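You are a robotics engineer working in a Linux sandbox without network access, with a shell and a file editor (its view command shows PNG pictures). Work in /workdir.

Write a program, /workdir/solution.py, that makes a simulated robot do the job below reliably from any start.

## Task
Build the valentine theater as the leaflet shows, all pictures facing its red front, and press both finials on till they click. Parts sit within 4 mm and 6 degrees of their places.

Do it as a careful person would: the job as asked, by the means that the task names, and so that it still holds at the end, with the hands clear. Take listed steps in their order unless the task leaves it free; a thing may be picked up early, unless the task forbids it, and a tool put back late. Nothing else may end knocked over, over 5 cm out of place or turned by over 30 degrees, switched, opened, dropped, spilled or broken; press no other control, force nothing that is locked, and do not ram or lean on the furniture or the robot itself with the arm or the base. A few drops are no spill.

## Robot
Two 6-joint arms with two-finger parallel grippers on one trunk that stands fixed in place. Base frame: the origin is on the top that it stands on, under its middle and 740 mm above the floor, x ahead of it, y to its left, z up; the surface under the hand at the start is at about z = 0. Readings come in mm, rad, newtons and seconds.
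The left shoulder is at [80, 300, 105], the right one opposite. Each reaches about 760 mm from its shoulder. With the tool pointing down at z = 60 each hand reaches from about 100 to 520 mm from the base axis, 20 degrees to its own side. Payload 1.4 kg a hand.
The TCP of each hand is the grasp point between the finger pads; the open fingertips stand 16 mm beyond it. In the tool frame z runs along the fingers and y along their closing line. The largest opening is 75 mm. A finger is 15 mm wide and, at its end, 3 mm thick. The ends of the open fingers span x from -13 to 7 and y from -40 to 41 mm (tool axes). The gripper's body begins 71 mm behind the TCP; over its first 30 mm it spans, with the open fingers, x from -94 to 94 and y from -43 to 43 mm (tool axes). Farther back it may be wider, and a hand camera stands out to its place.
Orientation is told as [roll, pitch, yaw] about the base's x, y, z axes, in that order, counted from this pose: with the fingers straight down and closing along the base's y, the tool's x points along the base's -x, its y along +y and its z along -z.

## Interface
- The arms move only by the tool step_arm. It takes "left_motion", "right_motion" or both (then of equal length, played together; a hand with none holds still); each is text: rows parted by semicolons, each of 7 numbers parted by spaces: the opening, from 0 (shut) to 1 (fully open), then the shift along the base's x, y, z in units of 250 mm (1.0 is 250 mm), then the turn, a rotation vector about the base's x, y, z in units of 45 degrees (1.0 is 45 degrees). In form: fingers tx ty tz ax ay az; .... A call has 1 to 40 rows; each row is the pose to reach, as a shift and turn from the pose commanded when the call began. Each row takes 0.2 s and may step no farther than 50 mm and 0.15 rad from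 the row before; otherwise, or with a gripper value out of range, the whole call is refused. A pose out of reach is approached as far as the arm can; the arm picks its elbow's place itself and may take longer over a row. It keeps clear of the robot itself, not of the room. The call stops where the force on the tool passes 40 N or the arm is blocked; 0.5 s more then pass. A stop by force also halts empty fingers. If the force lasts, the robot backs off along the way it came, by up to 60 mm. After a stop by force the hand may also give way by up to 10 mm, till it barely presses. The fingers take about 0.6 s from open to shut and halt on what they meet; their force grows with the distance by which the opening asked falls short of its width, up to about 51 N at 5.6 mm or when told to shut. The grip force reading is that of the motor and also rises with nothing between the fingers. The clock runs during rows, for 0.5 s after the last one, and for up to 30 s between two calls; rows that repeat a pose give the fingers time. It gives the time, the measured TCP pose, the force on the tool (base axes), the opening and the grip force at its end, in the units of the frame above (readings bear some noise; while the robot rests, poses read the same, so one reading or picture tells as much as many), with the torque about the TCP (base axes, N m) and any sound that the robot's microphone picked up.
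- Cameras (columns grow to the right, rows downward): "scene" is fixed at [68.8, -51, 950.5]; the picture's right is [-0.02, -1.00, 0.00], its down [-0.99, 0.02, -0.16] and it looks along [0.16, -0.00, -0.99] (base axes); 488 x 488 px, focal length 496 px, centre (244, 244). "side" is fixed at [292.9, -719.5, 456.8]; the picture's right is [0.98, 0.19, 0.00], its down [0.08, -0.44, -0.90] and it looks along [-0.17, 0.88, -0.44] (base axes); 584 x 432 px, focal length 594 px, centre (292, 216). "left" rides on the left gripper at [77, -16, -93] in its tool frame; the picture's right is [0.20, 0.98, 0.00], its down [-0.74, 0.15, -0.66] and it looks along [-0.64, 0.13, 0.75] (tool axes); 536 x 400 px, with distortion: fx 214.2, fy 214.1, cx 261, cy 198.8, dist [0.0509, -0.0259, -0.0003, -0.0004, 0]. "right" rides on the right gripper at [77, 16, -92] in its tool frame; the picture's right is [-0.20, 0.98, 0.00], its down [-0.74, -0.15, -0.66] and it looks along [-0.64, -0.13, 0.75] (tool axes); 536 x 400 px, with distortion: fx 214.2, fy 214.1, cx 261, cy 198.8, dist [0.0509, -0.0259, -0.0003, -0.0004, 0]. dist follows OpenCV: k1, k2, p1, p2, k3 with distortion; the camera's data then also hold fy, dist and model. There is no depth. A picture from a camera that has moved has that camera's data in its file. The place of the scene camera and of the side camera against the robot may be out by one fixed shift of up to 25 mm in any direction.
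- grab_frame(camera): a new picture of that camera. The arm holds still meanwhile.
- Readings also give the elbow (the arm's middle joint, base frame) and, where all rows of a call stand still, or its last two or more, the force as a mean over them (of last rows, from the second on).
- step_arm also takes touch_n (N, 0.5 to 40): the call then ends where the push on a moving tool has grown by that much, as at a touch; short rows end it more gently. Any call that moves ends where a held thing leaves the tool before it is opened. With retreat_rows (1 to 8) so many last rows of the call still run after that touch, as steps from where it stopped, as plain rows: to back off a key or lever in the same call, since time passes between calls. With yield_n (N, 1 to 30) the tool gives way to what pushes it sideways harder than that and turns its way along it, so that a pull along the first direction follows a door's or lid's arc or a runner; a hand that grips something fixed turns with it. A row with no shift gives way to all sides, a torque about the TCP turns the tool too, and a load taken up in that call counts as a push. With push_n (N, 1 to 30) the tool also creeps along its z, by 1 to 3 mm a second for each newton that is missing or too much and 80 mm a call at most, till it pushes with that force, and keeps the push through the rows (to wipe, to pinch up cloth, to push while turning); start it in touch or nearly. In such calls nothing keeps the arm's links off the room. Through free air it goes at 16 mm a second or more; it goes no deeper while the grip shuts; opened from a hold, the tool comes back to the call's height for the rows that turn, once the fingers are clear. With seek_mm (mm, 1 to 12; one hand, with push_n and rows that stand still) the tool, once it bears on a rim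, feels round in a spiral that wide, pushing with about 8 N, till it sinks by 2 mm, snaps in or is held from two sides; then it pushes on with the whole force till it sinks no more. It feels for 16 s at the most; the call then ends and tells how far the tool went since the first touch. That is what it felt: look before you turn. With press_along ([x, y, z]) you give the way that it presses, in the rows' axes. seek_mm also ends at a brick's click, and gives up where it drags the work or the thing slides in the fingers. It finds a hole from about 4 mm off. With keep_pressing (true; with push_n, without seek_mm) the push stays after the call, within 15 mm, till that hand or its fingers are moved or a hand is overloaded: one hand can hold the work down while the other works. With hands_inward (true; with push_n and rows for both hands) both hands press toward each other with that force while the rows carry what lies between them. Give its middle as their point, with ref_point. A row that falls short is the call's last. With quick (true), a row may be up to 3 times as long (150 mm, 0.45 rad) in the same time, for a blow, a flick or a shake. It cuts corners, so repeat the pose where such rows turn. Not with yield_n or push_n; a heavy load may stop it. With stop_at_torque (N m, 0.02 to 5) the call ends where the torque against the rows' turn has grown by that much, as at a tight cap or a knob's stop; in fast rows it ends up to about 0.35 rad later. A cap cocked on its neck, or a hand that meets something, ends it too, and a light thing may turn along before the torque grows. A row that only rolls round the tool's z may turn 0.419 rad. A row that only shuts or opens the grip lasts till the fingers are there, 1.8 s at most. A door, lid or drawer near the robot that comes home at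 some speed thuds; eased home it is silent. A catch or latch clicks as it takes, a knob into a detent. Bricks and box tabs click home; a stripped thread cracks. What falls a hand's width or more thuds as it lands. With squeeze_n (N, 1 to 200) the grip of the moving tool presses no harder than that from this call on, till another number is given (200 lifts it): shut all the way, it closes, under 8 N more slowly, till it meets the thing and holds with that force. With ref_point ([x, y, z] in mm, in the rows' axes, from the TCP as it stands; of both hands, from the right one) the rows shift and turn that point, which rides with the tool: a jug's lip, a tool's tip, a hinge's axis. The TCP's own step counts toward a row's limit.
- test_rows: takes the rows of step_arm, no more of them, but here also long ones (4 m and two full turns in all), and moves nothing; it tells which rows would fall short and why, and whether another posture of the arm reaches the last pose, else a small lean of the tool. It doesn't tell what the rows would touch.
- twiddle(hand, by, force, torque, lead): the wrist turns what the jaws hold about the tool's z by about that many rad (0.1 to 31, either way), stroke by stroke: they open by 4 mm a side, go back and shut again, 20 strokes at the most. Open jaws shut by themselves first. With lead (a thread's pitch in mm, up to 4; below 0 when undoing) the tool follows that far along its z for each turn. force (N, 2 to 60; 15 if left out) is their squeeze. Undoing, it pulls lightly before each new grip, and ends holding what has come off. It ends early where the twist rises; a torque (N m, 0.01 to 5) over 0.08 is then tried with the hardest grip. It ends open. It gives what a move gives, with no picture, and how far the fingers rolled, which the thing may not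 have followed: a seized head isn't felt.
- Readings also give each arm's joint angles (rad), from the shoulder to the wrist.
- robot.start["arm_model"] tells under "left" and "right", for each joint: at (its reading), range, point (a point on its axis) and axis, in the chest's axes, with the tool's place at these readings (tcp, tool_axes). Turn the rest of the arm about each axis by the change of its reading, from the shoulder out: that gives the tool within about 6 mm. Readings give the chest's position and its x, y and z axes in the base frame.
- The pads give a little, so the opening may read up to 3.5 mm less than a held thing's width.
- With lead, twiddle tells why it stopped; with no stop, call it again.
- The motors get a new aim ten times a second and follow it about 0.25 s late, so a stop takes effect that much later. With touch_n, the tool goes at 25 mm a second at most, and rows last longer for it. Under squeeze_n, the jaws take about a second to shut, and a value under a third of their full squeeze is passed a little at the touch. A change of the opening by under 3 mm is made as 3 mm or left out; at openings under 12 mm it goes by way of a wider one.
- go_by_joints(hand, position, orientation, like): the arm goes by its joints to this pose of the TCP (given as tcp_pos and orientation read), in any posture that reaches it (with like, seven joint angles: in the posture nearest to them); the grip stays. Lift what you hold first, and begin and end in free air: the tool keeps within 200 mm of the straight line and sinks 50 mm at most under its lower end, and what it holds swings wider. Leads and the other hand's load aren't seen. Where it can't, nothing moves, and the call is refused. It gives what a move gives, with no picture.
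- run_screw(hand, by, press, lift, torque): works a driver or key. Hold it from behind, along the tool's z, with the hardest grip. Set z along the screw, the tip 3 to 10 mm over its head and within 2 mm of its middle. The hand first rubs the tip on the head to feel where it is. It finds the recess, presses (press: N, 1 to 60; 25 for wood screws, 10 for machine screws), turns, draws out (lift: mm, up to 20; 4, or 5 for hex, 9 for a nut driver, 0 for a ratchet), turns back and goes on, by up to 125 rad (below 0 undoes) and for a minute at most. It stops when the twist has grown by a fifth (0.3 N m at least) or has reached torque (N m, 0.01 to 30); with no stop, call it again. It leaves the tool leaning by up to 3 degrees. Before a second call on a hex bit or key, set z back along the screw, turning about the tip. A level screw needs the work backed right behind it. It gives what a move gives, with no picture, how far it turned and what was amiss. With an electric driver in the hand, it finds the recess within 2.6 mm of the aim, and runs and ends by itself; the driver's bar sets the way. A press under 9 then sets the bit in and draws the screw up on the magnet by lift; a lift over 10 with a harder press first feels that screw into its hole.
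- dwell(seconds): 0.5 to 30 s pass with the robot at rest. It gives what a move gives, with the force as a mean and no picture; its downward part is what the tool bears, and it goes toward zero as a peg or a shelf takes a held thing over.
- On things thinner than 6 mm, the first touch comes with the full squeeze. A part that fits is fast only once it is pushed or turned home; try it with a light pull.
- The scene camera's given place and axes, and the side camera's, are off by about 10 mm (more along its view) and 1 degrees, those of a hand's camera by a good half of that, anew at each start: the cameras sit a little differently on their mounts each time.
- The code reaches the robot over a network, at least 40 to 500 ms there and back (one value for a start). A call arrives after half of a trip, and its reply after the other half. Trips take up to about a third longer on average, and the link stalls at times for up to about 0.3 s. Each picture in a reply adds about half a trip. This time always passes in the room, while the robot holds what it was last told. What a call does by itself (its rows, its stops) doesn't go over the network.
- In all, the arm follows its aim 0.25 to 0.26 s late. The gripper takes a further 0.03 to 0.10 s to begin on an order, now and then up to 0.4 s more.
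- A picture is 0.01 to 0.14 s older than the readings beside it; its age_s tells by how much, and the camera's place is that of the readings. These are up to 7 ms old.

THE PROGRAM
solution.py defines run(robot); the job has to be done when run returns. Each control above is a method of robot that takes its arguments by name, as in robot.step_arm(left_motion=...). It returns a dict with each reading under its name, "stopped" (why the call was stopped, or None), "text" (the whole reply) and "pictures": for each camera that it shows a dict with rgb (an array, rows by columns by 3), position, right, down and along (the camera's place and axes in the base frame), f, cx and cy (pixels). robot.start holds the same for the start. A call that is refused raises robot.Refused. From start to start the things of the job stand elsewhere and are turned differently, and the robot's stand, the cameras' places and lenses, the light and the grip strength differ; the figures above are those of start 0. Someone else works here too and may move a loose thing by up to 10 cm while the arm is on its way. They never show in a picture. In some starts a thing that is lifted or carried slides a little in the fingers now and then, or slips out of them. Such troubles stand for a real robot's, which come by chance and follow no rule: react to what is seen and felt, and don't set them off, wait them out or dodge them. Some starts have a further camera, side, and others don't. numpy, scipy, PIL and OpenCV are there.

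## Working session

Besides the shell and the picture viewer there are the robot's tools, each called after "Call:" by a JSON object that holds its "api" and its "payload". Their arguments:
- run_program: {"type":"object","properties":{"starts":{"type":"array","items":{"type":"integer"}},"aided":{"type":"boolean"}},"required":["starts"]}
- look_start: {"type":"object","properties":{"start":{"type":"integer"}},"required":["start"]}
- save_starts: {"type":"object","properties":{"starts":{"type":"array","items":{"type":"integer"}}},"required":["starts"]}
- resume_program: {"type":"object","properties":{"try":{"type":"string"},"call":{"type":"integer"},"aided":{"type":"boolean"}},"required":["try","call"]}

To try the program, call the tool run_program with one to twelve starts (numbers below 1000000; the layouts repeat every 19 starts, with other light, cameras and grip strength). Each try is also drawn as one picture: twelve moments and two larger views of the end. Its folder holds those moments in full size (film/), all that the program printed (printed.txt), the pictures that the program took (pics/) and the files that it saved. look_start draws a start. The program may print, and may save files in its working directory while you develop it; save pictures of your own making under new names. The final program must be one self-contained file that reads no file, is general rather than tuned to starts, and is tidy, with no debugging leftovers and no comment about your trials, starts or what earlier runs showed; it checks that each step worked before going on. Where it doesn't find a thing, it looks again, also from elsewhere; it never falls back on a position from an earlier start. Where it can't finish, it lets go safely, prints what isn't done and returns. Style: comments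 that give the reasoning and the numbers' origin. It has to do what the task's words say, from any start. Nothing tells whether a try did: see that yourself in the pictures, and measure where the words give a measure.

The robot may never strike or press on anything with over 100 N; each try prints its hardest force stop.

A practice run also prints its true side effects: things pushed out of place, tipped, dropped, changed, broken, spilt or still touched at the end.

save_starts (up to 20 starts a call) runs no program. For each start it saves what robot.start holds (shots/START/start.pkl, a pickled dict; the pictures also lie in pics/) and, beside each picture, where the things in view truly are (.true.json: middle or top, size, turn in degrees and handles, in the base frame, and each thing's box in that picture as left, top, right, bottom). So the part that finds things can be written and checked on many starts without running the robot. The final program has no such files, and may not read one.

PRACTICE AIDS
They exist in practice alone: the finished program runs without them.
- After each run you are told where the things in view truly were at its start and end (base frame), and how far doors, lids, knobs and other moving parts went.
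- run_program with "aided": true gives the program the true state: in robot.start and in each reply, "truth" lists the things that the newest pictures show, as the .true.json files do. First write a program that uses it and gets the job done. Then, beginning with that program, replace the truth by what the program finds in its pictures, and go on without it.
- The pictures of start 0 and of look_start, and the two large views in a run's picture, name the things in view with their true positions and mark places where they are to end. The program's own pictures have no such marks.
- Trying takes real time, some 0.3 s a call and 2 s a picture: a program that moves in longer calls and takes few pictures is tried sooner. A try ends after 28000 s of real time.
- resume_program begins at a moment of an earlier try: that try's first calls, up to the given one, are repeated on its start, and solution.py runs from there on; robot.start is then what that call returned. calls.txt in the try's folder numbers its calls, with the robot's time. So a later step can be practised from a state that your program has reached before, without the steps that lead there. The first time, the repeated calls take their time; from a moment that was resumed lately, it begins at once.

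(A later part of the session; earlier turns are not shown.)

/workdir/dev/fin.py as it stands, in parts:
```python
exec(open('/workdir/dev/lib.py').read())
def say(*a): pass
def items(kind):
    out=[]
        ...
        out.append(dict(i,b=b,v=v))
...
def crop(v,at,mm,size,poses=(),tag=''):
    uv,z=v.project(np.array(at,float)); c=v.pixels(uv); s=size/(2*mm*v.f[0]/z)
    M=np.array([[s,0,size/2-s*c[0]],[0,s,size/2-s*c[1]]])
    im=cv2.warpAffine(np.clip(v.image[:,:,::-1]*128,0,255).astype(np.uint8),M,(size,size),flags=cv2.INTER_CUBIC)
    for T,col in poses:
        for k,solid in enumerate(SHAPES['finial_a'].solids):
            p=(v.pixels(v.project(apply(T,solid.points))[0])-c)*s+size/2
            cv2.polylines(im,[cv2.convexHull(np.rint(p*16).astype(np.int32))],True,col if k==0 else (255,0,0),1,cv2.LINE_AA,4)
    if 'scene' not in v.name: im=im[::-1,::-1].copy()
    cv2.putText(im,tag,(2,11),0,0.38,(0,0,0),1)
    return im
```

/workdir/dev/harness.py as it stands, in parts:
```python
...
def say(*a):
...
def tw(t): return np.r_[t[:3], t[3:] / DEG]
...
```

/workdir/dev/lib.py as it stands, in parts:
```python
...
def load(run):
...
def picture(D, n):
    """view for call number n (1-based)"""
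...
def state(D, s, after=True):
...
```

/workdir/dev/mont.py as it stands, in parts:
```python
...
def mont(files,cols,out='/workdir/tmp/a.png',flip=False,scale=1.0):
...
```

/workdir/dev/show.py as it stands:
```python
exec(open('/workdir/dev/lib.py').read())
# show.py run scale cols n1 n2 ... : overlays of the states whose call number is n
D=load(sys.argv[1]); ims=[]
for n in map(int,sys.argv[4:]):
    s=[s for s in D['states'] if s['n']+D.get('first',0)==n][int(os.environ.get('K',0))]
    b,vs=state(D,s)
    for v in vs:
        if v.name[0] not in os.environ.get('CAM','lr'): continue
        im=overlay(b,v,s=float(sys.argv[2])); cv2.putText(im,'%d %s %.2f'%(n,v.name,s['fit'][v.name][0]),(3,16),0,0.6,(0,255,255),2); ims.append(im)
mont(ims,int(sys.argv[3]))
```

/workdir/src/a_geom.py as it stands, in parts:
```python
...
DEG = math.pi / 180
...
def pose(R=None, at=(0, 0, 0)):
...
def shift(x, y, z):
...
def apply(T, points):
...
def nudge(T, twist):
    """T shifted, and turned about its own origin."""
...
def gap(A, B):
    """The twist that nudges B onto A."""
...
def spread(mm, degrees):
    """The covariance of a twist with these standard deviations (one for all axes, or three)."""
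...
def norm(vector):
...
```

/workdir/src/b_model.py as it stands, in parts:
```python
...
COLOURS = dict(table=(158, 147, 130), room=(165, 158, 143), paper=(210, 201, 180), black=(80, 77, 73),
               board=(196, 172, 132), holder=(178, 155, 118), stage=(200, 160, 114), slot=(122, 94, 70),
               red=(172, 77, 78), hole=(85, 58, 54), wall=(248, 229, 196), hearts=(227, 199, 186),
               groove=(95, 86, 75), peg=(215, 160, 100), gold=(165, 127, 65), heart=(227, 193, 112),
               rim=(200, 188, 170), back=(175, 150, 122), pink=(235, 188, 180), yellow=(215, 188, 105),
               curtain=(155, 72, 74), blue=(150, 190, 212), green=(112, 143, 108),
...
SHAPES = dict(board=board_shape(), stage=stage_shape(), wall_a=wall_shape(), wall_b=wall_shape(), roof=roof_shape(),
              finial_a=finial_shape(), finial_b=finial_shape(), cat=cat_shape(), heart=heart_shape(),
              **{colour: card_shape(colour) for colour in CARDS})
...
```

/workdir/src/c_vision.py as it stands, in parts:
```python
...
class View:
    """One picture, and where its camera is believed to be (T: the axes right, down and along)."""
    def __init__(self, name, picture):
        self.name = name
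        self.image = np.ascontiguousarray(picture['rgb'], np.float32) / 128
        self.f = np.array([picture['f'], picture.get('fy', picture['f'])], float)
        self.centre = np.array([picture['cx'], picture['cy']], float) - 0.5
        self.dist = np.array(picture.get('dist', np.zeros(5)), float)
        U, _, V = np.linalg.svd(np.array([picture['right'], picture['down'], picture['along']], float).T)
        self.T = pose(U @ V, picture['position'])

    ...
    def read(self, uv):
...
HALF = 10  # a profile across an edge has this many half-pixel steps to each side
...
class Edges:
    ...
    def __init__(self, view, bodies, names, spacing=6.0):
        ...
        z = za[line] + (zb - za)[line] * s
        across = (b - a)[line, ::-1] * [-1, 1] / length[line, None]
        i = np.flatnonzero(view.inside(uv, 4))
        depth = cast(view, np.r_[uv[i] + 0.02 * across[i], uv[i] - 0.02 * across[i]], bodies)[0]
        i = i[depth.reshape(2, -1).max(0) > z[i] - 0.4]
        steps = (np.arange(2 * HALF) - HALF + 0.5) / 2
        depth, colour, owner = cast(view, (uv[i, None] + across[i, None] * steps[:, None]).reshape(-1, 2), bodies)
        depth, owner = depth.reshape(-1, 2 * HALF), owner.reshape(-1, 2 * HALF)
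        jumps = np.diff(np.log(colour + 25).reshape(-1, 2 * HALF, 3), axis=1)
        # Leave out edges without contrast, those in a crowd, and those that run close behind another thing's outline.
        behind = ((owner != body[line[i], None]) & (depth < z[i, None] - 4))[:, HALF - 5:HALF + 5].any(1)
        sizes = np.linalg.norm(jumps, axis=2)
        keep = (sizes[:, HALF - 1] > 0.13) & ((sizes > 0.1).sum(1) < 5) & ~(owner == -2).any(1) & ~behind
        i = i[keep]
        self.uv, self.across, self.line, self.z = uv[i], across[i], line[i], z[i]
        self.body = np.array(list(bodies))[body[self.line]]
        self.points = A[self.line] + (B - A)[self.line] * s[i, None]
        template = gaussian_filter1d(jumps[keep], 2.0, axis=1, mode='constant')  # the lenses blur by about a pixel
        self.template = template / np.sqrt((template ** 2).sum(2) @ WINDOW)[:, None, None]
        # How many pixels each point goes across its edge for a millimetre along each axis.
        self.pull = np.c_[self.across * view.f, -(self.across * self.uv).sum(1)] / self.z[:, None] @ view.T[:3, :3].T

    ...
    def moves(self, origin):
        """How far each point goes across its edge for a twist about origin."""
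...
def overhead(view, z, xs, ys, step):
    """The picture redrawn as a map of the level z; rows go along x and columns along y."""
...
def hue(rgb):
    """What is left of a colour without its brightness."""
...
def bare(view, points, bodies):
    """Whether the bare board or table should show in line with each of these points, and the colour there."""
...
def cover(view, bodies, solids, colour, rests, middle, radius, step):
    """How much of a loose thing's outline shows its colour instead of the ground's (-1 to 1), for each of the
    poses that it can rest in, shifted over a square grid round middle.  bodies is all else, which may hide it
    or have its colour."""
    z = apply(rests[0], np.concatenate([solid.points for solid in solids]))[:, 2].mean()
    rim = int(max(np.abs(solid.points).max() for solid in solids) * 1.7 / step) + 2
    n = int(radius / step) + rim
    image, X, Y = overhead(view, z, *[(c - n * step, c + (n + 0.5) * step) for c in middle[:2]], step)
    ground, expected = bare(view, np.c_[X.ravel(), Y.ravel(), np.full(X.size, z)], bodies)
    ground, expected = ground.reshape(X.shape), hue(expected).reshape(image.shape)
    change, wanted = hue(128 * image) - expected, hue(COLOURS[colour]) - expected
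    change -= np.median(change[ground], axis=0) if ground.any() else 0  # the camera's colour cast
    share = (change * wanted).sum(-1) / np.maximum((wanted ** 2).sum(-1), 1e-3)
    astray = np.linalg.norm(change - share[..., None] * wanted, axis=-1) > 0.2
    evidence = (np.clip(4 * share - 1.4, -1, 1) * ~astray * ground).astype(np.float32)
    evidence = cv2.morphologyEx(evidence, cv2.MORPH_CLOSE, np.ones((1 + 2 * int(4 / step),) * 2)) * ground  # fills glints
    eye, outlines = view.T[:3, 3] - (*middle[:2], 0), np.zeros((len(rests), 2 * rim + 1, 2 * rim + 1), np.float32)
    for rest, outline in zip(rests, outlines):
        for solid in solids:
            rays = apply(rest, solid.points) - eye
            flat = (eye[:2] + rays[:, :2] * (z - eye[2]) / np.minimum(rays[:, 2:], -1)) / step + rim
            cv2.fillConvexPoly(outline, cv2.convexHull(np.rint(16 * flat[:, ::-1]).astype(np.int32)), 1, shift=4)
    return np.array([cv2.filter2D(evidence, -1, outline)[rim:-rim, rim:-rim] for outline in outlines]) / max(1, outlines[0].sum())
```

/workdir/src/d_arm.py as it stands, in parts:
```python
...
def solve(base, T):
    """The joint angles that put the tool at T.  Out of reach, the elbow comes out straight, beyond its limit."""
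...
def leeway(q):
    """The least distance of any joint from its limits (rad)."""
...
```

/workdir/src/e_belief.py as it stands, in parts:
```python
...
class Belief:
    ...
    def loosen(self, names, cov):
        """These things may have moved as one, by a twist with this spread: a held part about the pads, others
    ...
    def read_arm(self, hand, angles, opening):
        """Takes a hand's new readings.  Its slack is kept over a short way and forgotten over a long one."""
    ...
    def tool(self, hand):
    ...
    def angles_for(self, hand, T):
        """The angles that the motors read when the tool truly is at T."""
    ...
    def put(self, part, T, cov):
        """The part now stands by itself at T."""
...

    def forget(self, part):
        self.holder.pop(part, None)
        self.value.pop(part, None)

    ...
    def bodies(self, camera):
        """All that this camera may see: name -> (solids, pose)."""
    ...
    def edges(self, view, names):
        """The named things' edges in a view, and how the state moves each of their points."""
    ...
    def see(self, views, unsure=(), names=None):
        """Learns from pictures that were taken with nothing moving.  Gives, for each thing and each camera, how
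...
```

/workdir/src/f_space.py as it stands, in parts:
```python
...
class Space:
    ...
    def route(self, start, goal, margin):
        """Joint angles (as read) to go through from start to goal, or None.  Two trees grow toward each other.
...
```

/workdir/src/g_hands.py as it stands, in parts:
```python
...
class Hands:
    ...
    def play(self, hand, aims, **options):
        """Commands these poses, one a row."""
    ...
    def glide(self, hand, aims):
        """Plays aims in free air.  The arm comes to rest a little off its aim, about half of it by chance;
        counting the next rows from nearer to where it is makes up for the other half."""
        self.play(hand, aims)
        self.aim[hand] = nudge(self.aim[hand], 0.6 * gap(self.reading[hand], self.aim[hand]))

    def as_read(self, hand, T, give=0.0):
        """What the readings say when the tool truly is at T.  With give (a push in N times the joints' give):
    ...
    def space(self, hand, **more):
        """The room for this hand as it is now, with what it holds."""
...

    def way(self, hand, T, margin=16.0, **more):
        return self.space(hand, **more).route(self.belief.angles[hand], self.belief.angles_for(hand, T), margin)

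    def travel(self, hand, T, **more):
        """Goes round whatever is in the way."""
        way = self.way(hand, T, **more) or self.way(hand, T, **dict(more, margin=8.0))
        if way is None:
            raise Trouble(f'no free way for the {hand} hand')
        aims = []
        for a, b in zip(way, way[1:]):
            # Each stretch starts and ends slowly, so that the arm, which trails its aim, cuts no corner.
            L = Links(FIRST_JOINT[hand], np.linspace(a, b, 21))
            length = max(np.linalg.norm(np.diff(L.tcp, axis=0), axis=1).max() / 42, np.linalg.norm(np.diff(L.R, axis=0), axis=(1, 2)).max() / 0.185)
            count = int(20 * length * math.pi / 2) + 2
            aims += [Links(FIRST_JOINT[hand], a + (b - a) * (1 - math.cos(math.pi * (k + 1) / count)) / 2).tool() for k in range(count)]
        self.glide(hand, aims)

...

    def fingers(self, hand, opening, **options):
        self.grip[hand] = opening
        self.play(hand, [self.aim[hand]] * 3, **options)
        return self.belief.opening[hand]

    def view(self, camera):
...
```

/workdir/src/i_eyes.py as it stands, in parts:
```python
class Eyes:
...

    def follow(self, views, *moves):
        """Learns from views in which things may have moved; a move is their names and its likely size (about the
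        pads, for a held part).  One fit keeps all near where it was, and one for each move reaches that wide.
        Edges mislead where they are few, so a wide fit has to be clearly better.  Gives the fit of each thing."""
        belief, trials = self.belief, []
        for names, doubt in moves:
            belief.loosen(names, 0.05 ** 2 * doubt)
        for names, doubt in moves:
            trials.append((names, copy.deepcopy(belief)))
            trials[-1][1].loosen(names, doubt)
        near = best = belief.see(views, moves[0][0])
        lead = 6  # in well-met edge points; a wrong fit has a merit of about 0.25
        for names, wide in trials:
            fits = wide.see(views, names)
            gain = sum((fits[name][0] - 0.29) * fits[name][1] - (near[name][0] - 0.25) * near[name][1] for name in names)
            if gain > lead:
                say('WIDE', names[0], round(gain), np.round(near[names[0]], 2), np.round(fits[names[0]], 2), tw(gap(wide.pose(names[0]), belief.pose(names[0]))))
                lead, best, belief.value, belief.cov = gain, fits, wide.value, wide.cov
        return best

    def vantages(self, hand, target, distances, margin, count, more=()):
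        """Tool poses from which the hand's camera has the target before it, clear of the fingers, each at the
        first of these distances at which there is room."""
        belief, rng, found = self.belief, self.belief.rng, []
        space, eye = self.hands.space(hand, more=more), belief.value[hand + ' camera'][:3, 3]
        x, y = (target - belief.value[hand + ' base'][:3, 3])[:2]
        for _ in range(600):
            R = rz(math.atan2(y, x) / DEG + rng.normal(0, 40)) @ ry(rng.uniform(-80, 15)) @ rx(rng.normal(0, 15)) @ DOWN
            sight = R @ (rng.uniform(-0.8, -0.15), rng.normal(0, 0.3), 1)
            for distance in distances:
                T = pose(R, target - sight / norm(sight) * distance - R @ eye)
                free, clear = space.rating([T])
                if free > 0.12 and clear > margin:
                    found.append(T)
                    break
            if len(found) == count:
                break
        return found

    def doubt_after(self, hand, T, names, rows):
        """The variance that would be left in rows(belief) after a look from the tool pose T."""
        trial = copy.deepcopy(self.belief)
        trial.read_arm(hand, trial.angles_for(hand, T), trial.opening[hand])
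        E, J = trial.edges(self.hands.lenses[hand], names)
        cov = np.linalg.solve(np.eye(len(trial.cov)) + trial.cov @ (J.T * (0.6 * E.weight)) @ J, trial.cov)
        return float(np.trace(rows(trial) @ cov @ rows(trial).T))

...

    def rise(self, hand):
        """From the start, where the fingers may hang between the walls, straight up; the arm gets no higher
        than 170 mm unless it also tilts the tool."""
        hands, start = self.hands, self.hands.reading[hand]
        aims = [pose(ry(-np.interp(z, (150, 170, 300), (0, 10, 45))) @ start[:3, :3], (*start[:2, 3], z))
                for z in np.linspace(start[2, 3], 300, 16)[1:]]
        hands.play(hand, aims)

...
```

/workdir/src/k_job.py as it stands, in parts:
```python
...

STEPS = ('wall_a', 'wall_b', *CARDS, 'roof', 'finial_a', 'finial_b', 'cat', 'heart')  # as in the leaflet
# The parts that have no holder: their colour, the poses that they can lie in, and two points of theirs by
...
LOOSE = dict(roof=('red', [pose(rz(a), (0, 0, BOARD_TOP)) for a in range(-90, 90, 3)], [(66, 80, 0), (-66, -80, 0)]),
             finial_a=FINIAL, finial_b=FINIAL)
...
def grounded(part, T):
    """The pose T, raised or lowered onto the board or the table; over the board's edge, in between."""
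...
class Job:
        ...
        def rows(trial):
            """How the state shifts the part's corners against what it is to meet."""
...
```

View /workdir/tmp/a.png

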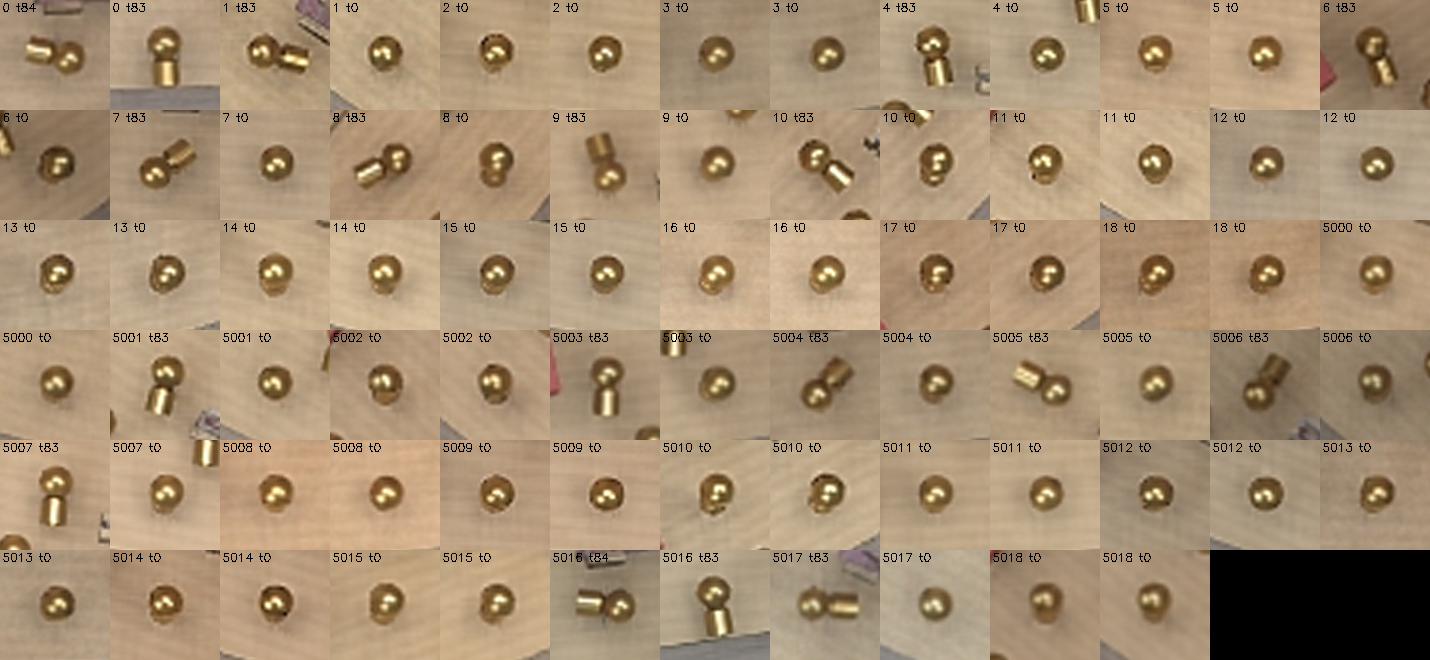

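View /workdir/tmp/b.png

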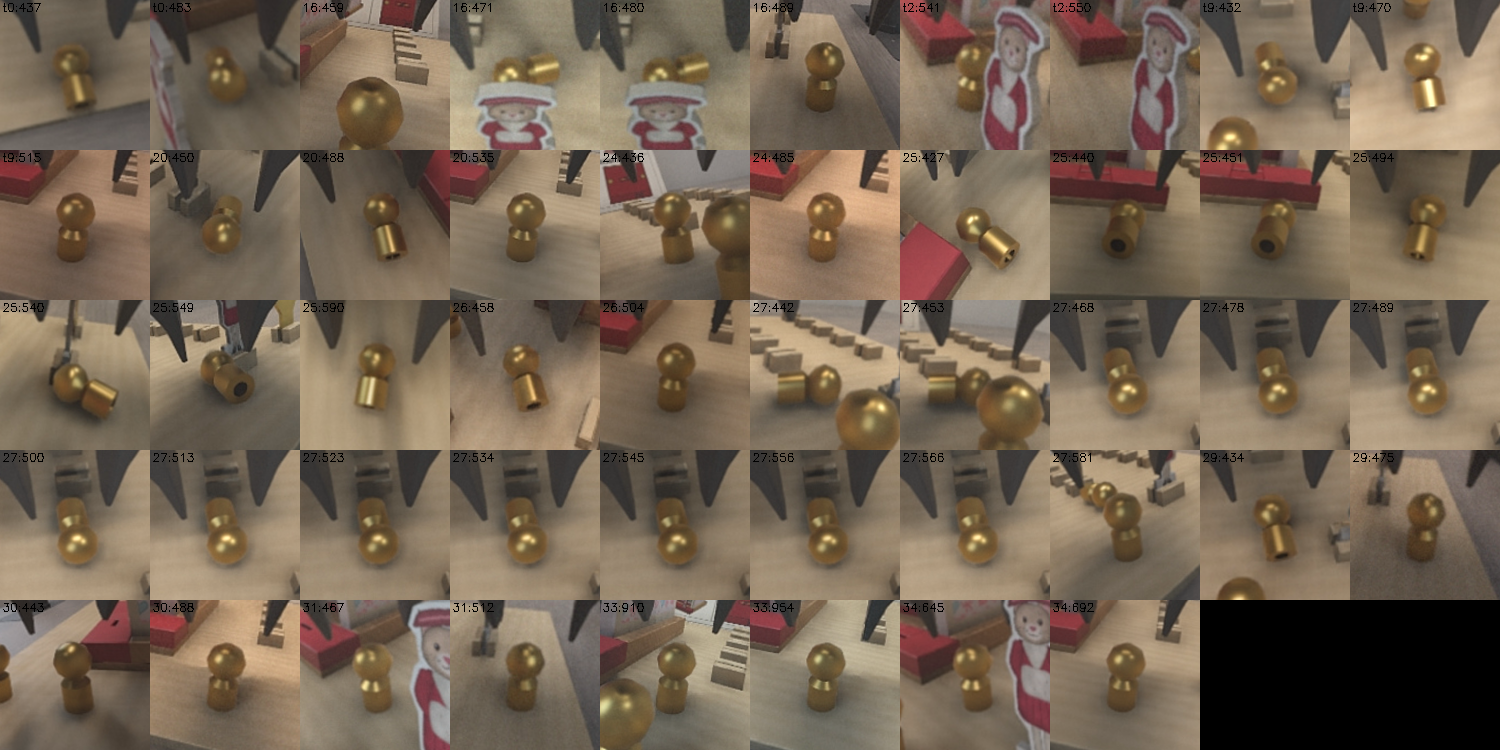

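```bash
cd /workdir && cat > dev/t33.py <<'E'
exec(open('/workdir/dev/fin.py').read())
def maps(i,mid,part=None):
    b,v=i['b'],i['v']; step=1.0; n=40; z=17
    others={k:x for k,x in b.bodies(v.name).items() if k!=part}
    image,X,Y=overhead(v,z,*[(c-n*step,c+(n+.5)*step) for c in mid[:2]],step)
    ground,expected=bare(v,np.c_[X.ravel(),Y.ravel(),np.full(X.size,z)],others); ground=ground.reshape(X.shape)
    ex=hue(expected).reshape(image.shape); change=hue(128*image)-ex; wanted=hue(COLOURS['gold'])-ex
    change-=np.median(change[ground],axis=0); share=(change*wanted).sum(-1)/np.maximum((wanted**2).sum(-1),1e-3)
    L=np.log((128*image+12)/(expected.reshape(image.shape)+12)).mean(-1); L-=np.median(L[ground])
    def col(x,s): 
        x=np.clip(x/s,-1,1); im=np.dstack([255*(1-np.maximum(x,0)),255*(1-np.abs(x)),255*(1+np.minimum(x,0))]); im[~ground]=128; return im.astype(np.uint8)
    return cv2.resize(np.hstack([np.clip(image[:,:,::-1]*128,0,255).astype(np.uint8),col(share,1.0),col(L,0.6)]),None,fx=1.9,fy=1.9,interpolation=cv2.INTER_NEAREST)
S={i['tag']:i for i in items('scene')}; H={i['tag']:i for i in items('hand')}
ims=[maps(S[k],S[k]['truth'][0]['at']) for k in ('0','5005','5006','5017','5010','5016','10','5007','12')]
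ims+=[maps(H[k],apply(H[k]['b'].pose(H[k]['part']),(0,0,17)),H[k]['part']) for k in ('t0:437','t0:483','20:450','25:440','25:590','27:468','31:467','30:443','25:494')]
mont(ims,3)
E
python3 dev/t33.py
```

```text
(no output)
```

View /workdir/tmp/a.png

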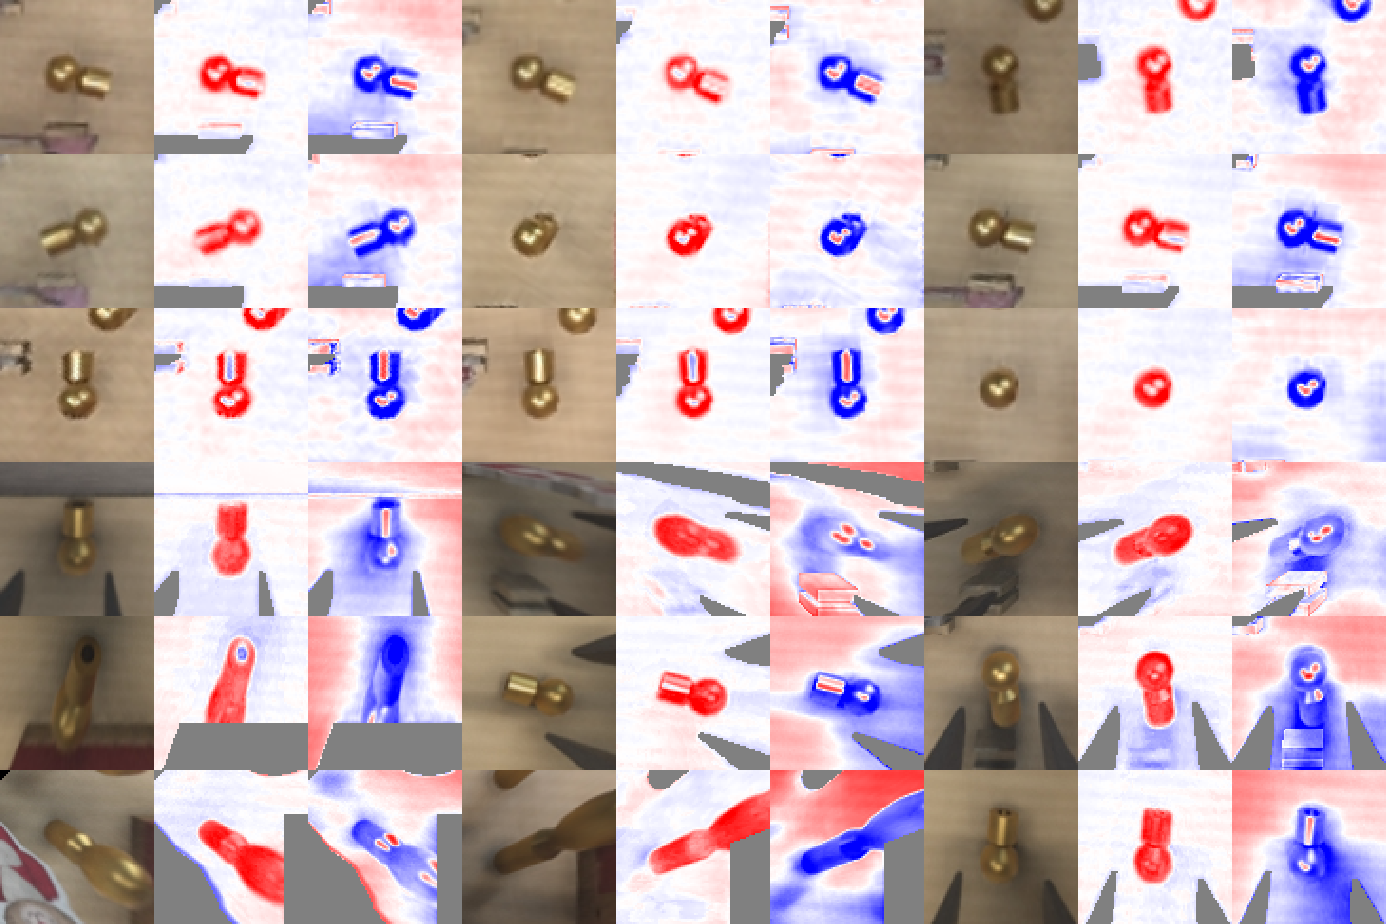

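```bash
cd /workdir && python3 - <<'E'
s=open('src/c_vision.py').read()
old=s[s.index("    evidence = (np.clip(4 * share - 1.4"):s.index("    eye, outlines = view.T")]
new='''    # The ground stays under a share of 0.15, and in a pale picture the thing has 0.5.  Glints on the gold are
    # up to 9 mm wide and have the ground's hue; what may be one counts half.
    evidence = (np.clip((share - 0.27) / 0.12, -1, 1) * ~astray * ground).astype(np.float32)
    filled = cv2.morphologyEx(evidence, cv2.MORPH_CLOSE, cv2.getStructuringElement(cv2.MORPH_ELLIPSE, (1 + 2 * round(5 / step),) * 2))
    evidence = np.maximum(evidence, np.minimum(filled, 0.5)) * ground
'''
s=s.replace(old,new)
open('src/c_vision.py','w').write(s)
E
cat > dev/t34.py <<'E'
exec(open('/workdir/dev/fin.py').read())
def find(b,v,part,middle,radius):
    colour,rests0,marks=LOOSE[part]; others={k:x for k,x in b.bodies(v.name).items() if k!=part}
    for radius,step in ((radius,np.clip(radius/70,1.5,2.2)),(18,0.8)):
        rests=[shift(*-middle,0)@grounded(part,shift(*middle,0)@r) for r in rests0]
        sc=cover(v,others,SHAPES[part].solids,colour,rests,middle,radius,step)
        (k,i,j),n=np.unravel_index(sc.argmax(),sc.shape),len(sc[0])//2
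        middle=middle+step*np.array([i-n,j-n]); T=grounded(part,shift(*middle,0)@rests[k])
    m=sc.reshape(len(sc),-1).max(1)
    other=m[1:].max() if k==0 else max(m[0],max(m[1+(k-1+d)%24] for d in range(8,17)))
    return T,sc.max(),other
if sys.argv[1]=='s':
    ims=[]
    for i in items('scene'):
        b,v=i['b'],i['v']
        for part in ('finial_a','finial_b'):
            T,s,o=find(b,v,part,np.array([-90.,-125]),150); c=apply(T,(0,0,17))
            t=min(i['truth'],key=lambda t:norm(t['at']-c)); b.put(part,T,spread(1,1))
            ok=(t['tilt']>45)==(T[2,2]<.5) and norm((t['at']-c)[:2])<4
            if not ok or s-o<0.1 or s<0.6: print(i['tag'],part,ok,round(s,2),round(o,2),t['tilt'],t['at']-c)
            if t['tilt']>45: ims.append(crop(v,t['at'],30,150,[(T,(0,0,255))],'%s %.2f %.2f'%(i['tag'],s,o)))
        T,s,o=find(b,v,'finial_a',np.array([-90.,-125]),320) if b.value.__setitem__('cat',b.value['cat']) else (0,0,0)
    mont(ims,9)
else:
    ims=[]
    for i in items('hand')[int(sys.argv[2])::2]:
        if i['tag'].startswith('27:5') and i['tag']<'27:57': continue
        b,v,part=i['b'],i['v'],i['part']; P=b.pose(part)
        T,s,o=find(b,v,part,apply(P,(0,0,17))[:2],25)
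        ims.append(crop(v,apply(P,(0,0,17)),40,150,[(T,(0,0,255))],'%s %.2f %.2f'%(i['tag'],s,o)))
    mont(ims,9,out='tmp/b.png')
E
time python3 dev/t34.py s; python3 dev/t34.py h 0
```

```text
1 finial_a True 1.2 1.14 83 [-0.49  1.    0.4 ]
7 finial_a True 1.22 1.16 83 [0.23 0.34 0.4 ]
8 finial_a True 0.88 0.82 83 [-0.14 -0.66  0.4 ]
9 finial_a True 1.18 1.14 83 [-0.63  0.09  0.4 ]
5004 finial_a True 1.12 1.07 83 [0.23 0.34 0.4 ]
5005 finial_a True 1.0 0.91 83 [-0.94 -0.66  0.4 ]
5006 finial_a True 1.15 1.09 83 [-0.63  0.09  0.4 ]
5017 finial_a True 1.23 1.17 83 [-0.49  1.    0.4 ]
real	0m20.540s
user	0m36.843s
sys	0m1.374s
```

View /workdir/tmp/a.png

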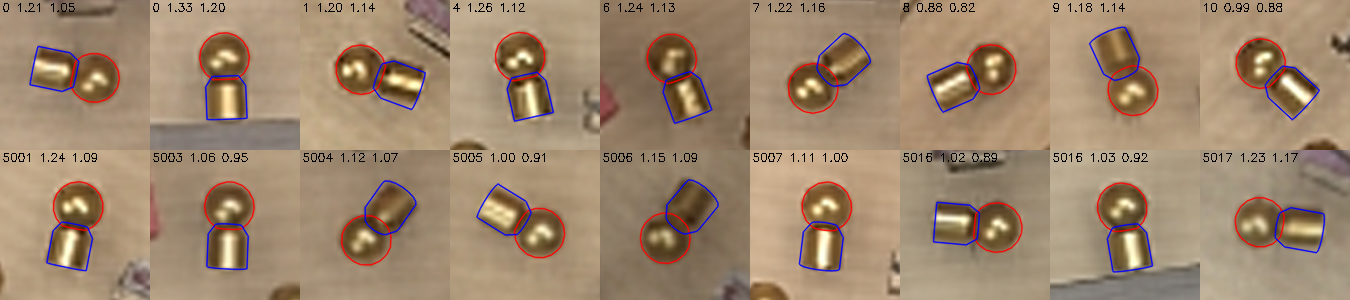

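View /workdir/tmp/b.png

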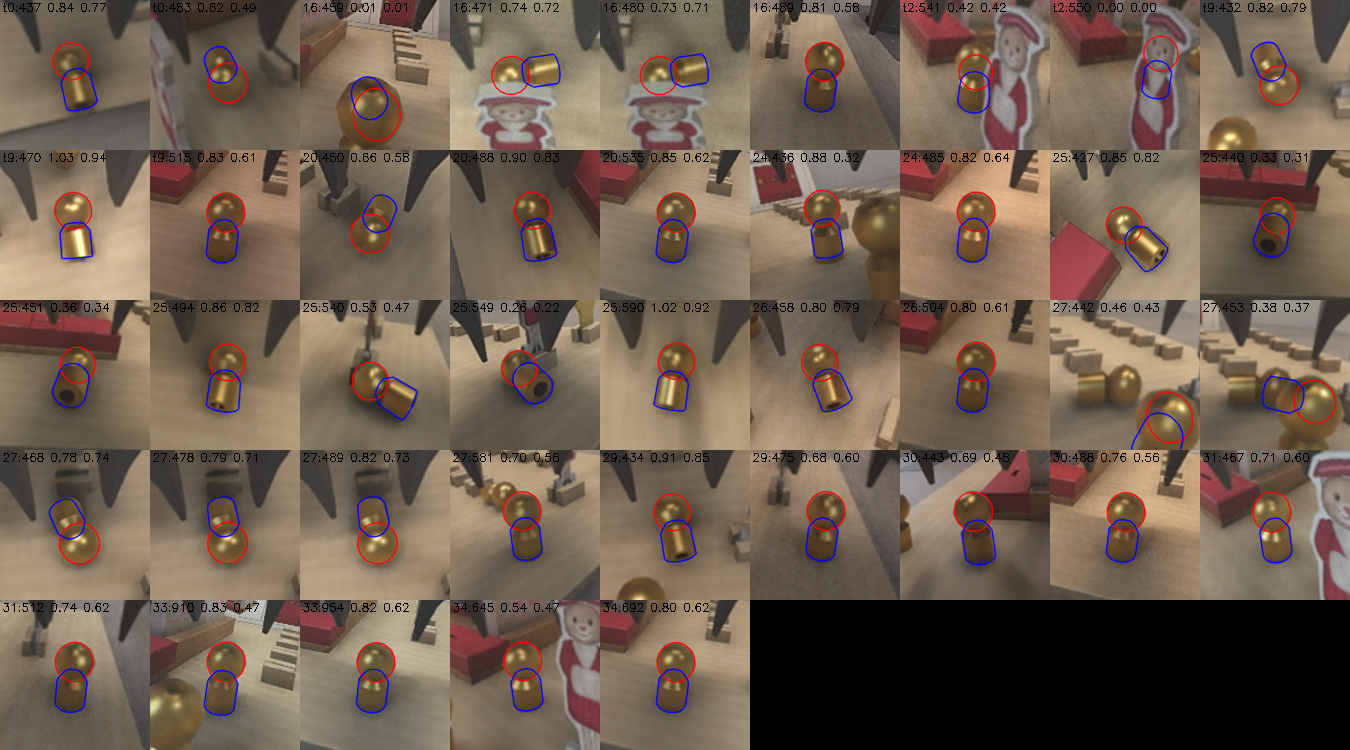

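```bash
cd /workdir && python3 - <<'E'
exec(open('/workdir/dev/lib.py').read())
import re,collections
F=[];pecks=collections.defaultdict(list);G=[]
for d in sorted(glob.glob('runs/01[23]_*')):
    if d[-2:] in ('23','36'): continue
    D=load(d[5:]); txt=open(d+'/said.txt').read()
    for n,(name,kw,r) in enumerate(D['log'],1):
        if name!='step_arm': continue
        h='left' if 'left_motion' in kw else 'right'
        if kw[h+'_motion'].count(';')>=12: F.append([*r[h+'_ft_force'],*r[h+'_torque'],int(d[-2:].strip('t')),n])
    for n in re.findall(r'\[(\d+)\]    at',txt):
        name,kw,r=D['log'][int(n)-3]; h='left' if 'left_motion' in kw else 'right'
        if name=='step_arm': G.append([*r[h+'_ft_force'],int(d[-2:].strip('t')),int(n)])
    for blk in txt.split(' over\n')[:0]: pass
    for m in re.finditer(r'mark (\w+) over\n(.*?)(?=\] (?:left|TROUBLE|mark))',txt,re.S):
        pecks[m.group(1)].append(m.group(2).count('hover'))
F=np.array(F);G=np.array(G)
print(len(F),F[:,:6].mean(0),F[:,:6].std(0)); print(np.percentile(F[:,:3],[0,0.2,1,50,99,99.8,100],axis=0).T)
print(F[np.argsort(-np.linalg.norm(F[:,:3],axis=1))[:8]])
print(len(G),np.percentile(G[:,2],[0,1,10,50,90,95,99,100]))
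for k,v in pecks.items(): print(k,v)
E
```

```text
1147 [ 0.05 -0.03 -0.05  0.    0.    0.  ] [0.83 0.79 0.88 0.02 0.03 0.02]
[[-2.7  -2.5  -2.05  0.1   2.1   2.71  3.1 ]
 [-3.6  -2.74 -2.05  0.    2.15  2.57  3.5 ]
 [-2.8  -2.37 -2.    0.    1.8   2.44  5.6 ]]
[[  0.5   -0.9    5.6   -0.09   0.31   0.04  33.   339.  ]
 [  3.1   -2.8    2.3    0.    -0.02  -0.03  25.   434.  ]
 [  1.5    3.5    1.4    0.     0.     0.    30.   403.  ]
 [  1.5   -3.6   -0.5    0.03  -0.01   0.02  25.   708.  ]
 [ -2.1    2.4   -2.1   -0.04   0.     0.04  25.   707.  ]
 [ -1.3   -3.3   -1.3   -0.03   0.     0.02  29.    23.  ]
 [ -2.5   -2.2   -1.1    0.    -0.01  -0.01  31.    60.  ]
 [ -0.4    2.5   -2.3    0.01   0.01   0.02   0.   563.  ]]
305 [-2.5  -2.1  -1.2   0.2   6.1   8.02 10.18 13.1 ]
wall_a [1, 2, 1, 4, 1, 1, 1, 1, 1, 1, 1, 2, 1, 1, 1, 4, 1, 2, 1, 1, 1, 1, 1, 1, 16, 16, 16, 3, 1, 4, 1, 16, 7]
wall_b [1, 1, 12, 1, 4, 2, 2, 1, 2, 2, 1, 4, 1, 2]
blue [1, 1, 2, 1, 1, 1, 1, 1, 1, 1, 1, 1, 1, 1]
yellow [1, 1, 1, 1, 1, 1, 1, 1, 1, 1, 1, 1, 1, 1]
green [1, 1, 2, 1, 1, 1, 1, 1, 1, 1, 1, 1, 1, 1, 1]
pink [1, 1, 1, 1, 1, 1, 1, 1, 1, 1, 1, 1, 1, 1]
curtain [1, 1, 1, 2, 1, 1, 1, 1, 1, 1, 1, 1, 1, 1, 1]
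roof [1, 1, 1, 1, 1, 1, 1, 1, 1, 1, 1, 1, 1, 1]
finial_a [1, 1, 1, 1, 1, 1, 1, 1, 1, 1, 1, 1, 1, 1]
finial_b [1, 1, 1, 1, 1, 1, 1, 1, 1, 1, 1, 1, 1, 1]
cat [1, 5, 1, 4, 1, 1, 1, 1, 1, 1, 1, 1, 2, 1, 1, 2, 1]
heart [1, 1, 1, 1, 1, 1, 1, 1, 1, 1, 1, 1, 1]
```

```bash
cd /workdir && K=0 python3 dev/show.py 013_start36 1.3 2 38 1278 2>&1 | tail -1; grep -E "^\[12[78]" runs/013_start36/said.txt | cut -c1-120 | head
```

```text
[1271] width 12.2 54.9 [-0.2, 0.2, 0.5] [-0.8  -0.56 -0.47  0.11  0.11 -0.36]
[1273] lifted 10 [  0.28 131.  ] [-0.83 -0.14  1.43  0.15 -0.78  0.04] 12.2
[1273] bring 2 0
[1275] mark wall_a over
[1278] hover [ 0.  0. -0.] [  0.43 201.  ] moved [ 0.94 -0.29 -0.57  0.06  0.48 -0.2 ] off [-2.45  0.71 21.44  0.13  0.9
[1281]    at [-0.3  -0.16 16.55 -0.07  0.27 -0.1 ]
[1284] feel [(14.2, 0.0), (14.1, 1.2), (13.9, 2.8)] max 2.8 [ 2.93 -0.38 13.95  0.02 -0.69  0.11]
[1285] hover [ 0.  0. -0.] 0 moved [0. 0. 0. 0. 0. 0.] off [ 2.82  0.32 21.55  0.15 -0.67  0.21]
[1288]    at [-0.45  0.2  16.2   0.04 -0.13 -0.07]
```

View /workdir/tmp/a.png

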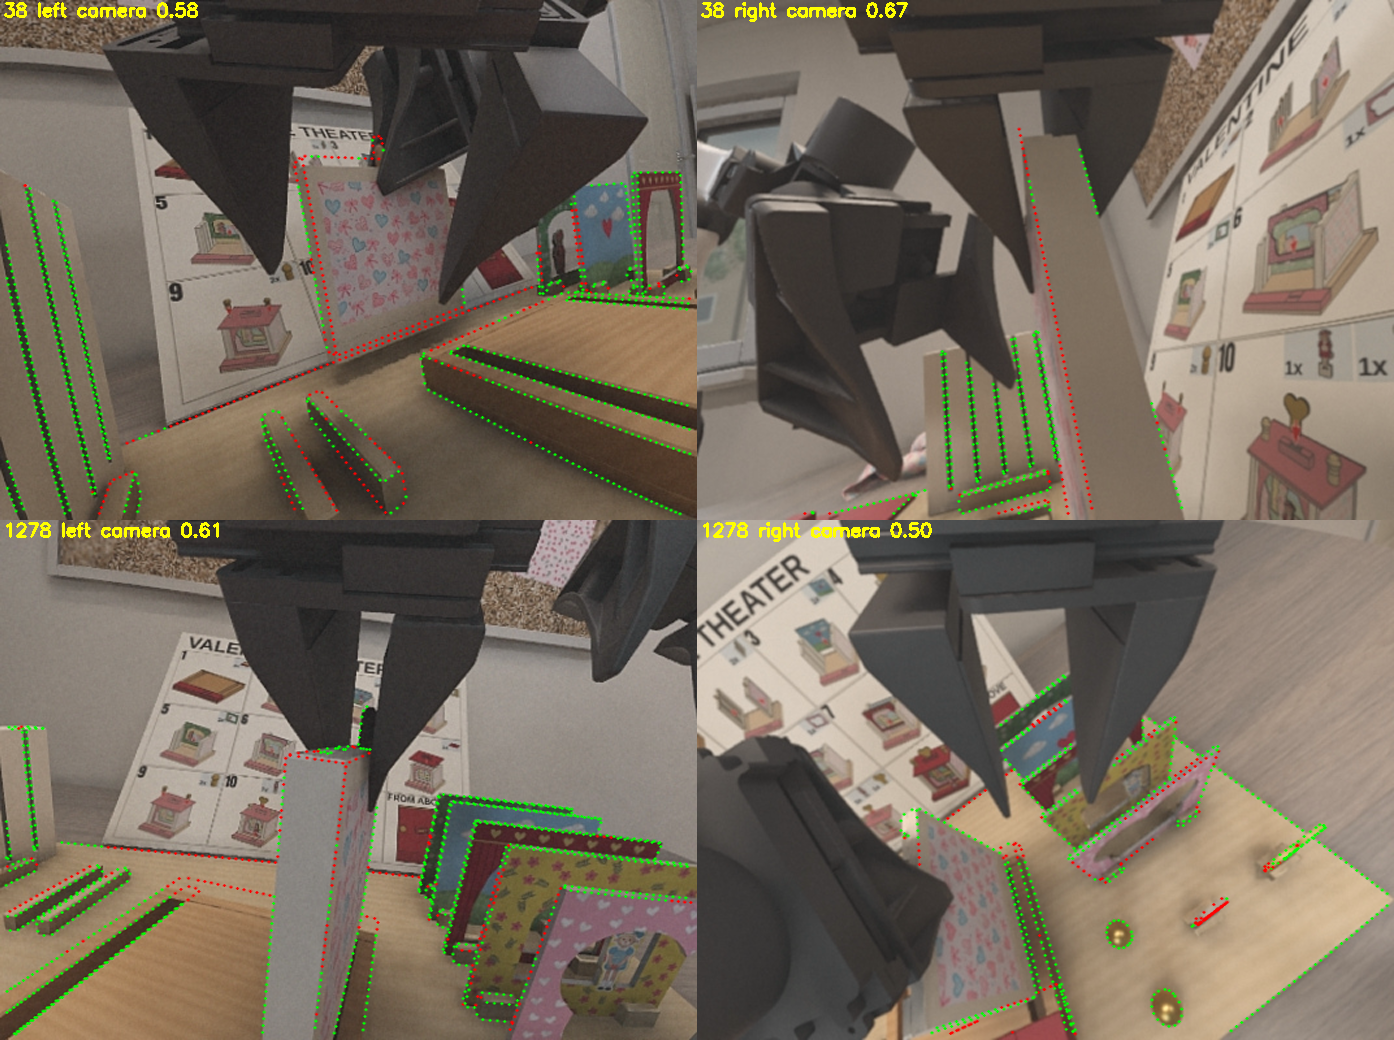

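```bash
cd /workdir && cp -r src src_013 && python3 - <<'E'
def sub(f,old,new,count=1):
    s=open(f).read(); assert old in s,(f,old); open(f,'w').write(s.replace(old,new,count))
V,B,H,I,K='src/c_vision.py','src/e_belief.py','src/g_hands.py','src/i_eyes.py','src/k_job.py'
# exposure
sub(V,"""        self.f = np.array([picture['f']""","""        # The darkest twentieth of a well-lit picture is under 70.  In an overexposed one light colours merge.
        self.gain = max(1.0, np.percentile(picture['rgb'], 5) / 70)
        self.f = np.array([picture['f']""")
sub(V,"jumps = np.diff(np.log(colour + 25)","jumps = np.diff(np.log(np.minimum(colour * view.gain, 255) + 25)")
sub(V,"""        i = i[keep]
""","""        i, self.contrast = i[keep], sizes[keep, HALF - 1]
""")
# belief
sub(B,"""    def forget(self, part):""","""    def sunk(self, part, held, mm):
        \"\"\"How a part sits in the fingers after sliding straight down from the pose held.\"\"\"
        return shift(*-mm * self.tool(self.holder[part])[2, :3]) @ held

    def forget(self, part):""")
# hands
sub(H,"""        self.play(hand, aims)
        self.aim[hand] = nudge(self.aim[hand], 0.6 * gap(self.reading[hand], self.aim[hand]))
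""","""        self.play(hand, aims)
        if not self.touches(hand):
            self.aim[hand] = nudge(self.aim[hand], 0.6 * gap(self.reading[hand], self.aim[hand]))
""")
sub(H,"""    def fingers(self""","""    def touches(self, hand):
        \"\"\"In free air the force reads 0 with a noise of 0.85 N along each axis.\"\"\"
        return norm(self.reply[hand + '_ft_force']) > 4.5

    def raised(self, hand, T, mm):
        \"\"\"The tool pose T made higher by up to mm, as far as the arm reaches.\"\"\"
        poses = (shift(0, 0, z) @ T for z in np.arange(mm, 0, -3))
        return next((U for U in poses if leeway(self.belief.angles_for(hand, U)) > 0.04), T)

    def fingers(self""")
sub(H,"""    def travel(self, hand, T, **more):
        \"\"\"Goes round whatever is in the way.\"\"\"
        way = self.way(hand, T, **more) or self.way(hand, T, **dict(more, margin=8.0))
""","""    def travel(self, hand, T, margin=16.0):
        \"\"\"Goes round whatever is in the way.\"\"\"
        way = next(filter(None, (self.way(hand, T, least) for least in sorted({margin, 16.0, 8.0}, reverse=True))), None)
""")
sub(H,"""    def way(self, hand, T, margin=16.0, **more):
        return self.space(hand, **more).route(""","""    def way(self, hand, T, margin=16.0):
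        return self.space(hand).route(""")
# eyes
s=open(I).read(); old=s[s.index("    def follow("):s.index("    def vantages(")]
sub(I,old,'''    def follow(self, views, *moves):
        """Learns from views in which things may have moved.  A move is their names, its likely size (about the
        pads, for a held part) and, if the first of them may be somewhere else altogether, its pose there.
        One fit keeps all near where it was, and one for each move reaches that wide.  Edges mislead where they
        are few, so a wide fit has to be clearly better.  Gives the fit of each thing."""
        belief, trials = self.belief, []
        for names, doubt in {names[0]: (names, doubt) for names, doubt, *_ in reversed(moves)}.values():
            belief.loosen(names, 0.05 ** 2 * doubt)
        for names, doubt, *elsewhere in moves:
            wide = copy.deepcopy(belief)
            wide.value.update(zip(names, elsewhere))
            wide.loosen(names, doubt)
            trials.append((names, wide))
        near = best = belief.see(views, moves[0][0])
        lead = 6  # in well-met edge points; a wrong fit has a merit of about 0.25
        for names, wide in trials:
            fits = wide.see(views, names)
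            gain = sum((fits[name][0] - 0.29) * fits[name][1] - (near[name][0] - 0.25) * near[name][1] for name in names)
            if gain > lead:
                say('WIDE', names[0], round(gain), np.round(near[names[0]], 2), np.round(fits[names[0]], 2), tw(gap(wide.pose(names[0]), belief.pose(names[0]))))
                lead, best, belief.value, belief.cov = gain, fits, wide.value, wide.cov
        return best

''')
s=open(I).read(); old=s[s.index("    def doubt_after("):s.index("    def rise(")]
sub(I,old,'''    def doubt_after(self, hand, T, moves, rows):
        """The variance that would be left in rows(belief) after these moves and a look from the tool pose T.
        Faint edges count little: the light may well wipe them out."""
        trial = copy.deepcopy(self.belief)
        trial.read_arm(hand, trial.angles_for(hand, T), trial.opening[hand])
        for names, doubt in moves:
            trial.loosen(names, doubt)
        E, J = trial.edges(self.hands.lenses[hand], [name for names, _ in moves for name in names])
        weight = 0.6 * E.weight * np.minimum(E.contrast / 0.6, 1) ** 2
        cov = np.linalg.solve(np.eye(len(trial.cov)) + trial.cov @ (J.T * weight) @ J, trial.cov)
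        return float(np.trace(rows(trial) @ cov @ rows(trial).T))

    def watch(self, hand, target, moves, rows, more=()):
        """Takes the hand to where its camera tells most about rows(belief).  Tells whether there is such a place."""
        places = self.vantages(hand, np.array(target, float), range(120, 330, 25), 22, 20, more)
        for T in sorted(places, key=lambda T: self.doubt_after(hand, T, moves, rows))[:3]:
            if self.hands.way(hand, T):
                self.hands.travel(hand, T)
                return True
        return False

''')
E
python3 - <<'E'
exec(open('/workdir/dev/lib.py').read())
D=load('013_start23')
S=D['states']
for i,s in enumerate(S):
    if s['names'] and 'finger' in s['names'][0] and (s['cams'][0][0]=='r' or i<3):
        b,vs=state(D,s,after=False); f1=b.see(vs,names=s['names'])[vs[0].name]; f2=b.see(vs)[vs[0].name]
        print(s['n'],round(vs[0].gain,2),np.round(f1,2),np.round(f2,2),np.round(b.value['right joints']/DEG,1),b.value['right base'][:3,3])
print([round(View('x',pickle.load(open(f'shots/{k}/start.pkl','rb'))['pictures']['scene']).gain,2) for k in range(19)])
E
```

```text
4 1.0 [ 0.62 78.  ] [  0.73 943.  ] [ 0.   0.5 -0.2  0.   0.   0.8] [-285.   -387.38  103.4 ]
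6 1.0 [ 0.59 81.  ] [  0.6 582. ] [ 0.   0.5 -0.2  0.   0.   0.8] [-285.   -387.38  103.4 ]
13 2.49 [  0.6 105. ] [  0.21 583.  ] [ 0.   0.4 -0.3  0.   0.5  0.4] [-286.98 -388.89  103.78]
15 2.56 [  0.55 107.  ] [  0.23 500.  ] [ 0.   0.4 -0.3 -0.5  1.1  0.4] [-291.94 -386.2   103.44]
17 2.71 [  0.55 102.  ] [  0.2 556. ] [ 0.   0.3 -0.3  0.3  0.4  0.7] [-285.75 -385.84  104.15]
19 2.53 [ 0.53 89.  ] [  0.34 589.  ] [ 0.   0.4 -0.2 -0.5  0.7  0.5] [-288.5  -390.4   103.37]
21 2.54 [ 0.52 91.  ] [  0.37 552.  ] [ 0.   0.3 -0.3  0.1  0.2  0.6] [-285.66 -388.85  103.99]
23 2.57 [  0.52 105.  ] [  0.31 414.  ] [ 0.   0.3 -0.4  0.4  0.3  0.7] [-285.72 -386.16  104.24]
25 2.59 [  0.53 105.  ] [  0.27 418.  ] [ 0.   0.4 -0.3 -0.2  1.   0.6] [-289.92 -385.03  103.66]
27 2.74 [ 0.41 90.  ] [  0.18 529.  ] [ 0.   0.4 -0.3 -0.3  1.6  0.4] [-293.29 -385.1   103.5 ]
29 2.64 [  0.6 106. ] [  0.25 486.  ] [ 0.   0.4 -0.3 -0.7  0.7  0.5] [-291.28 -389.21  103.49]
[1.0, 1.0, 1.0, 1.0, 1.0, 1.0, 1.0, 1.0, 1.0, 1.0, 1.0, 1.0, 1.0, 1.0, 1.0, 1.0, 1.0, 1.0, 1.0]
```

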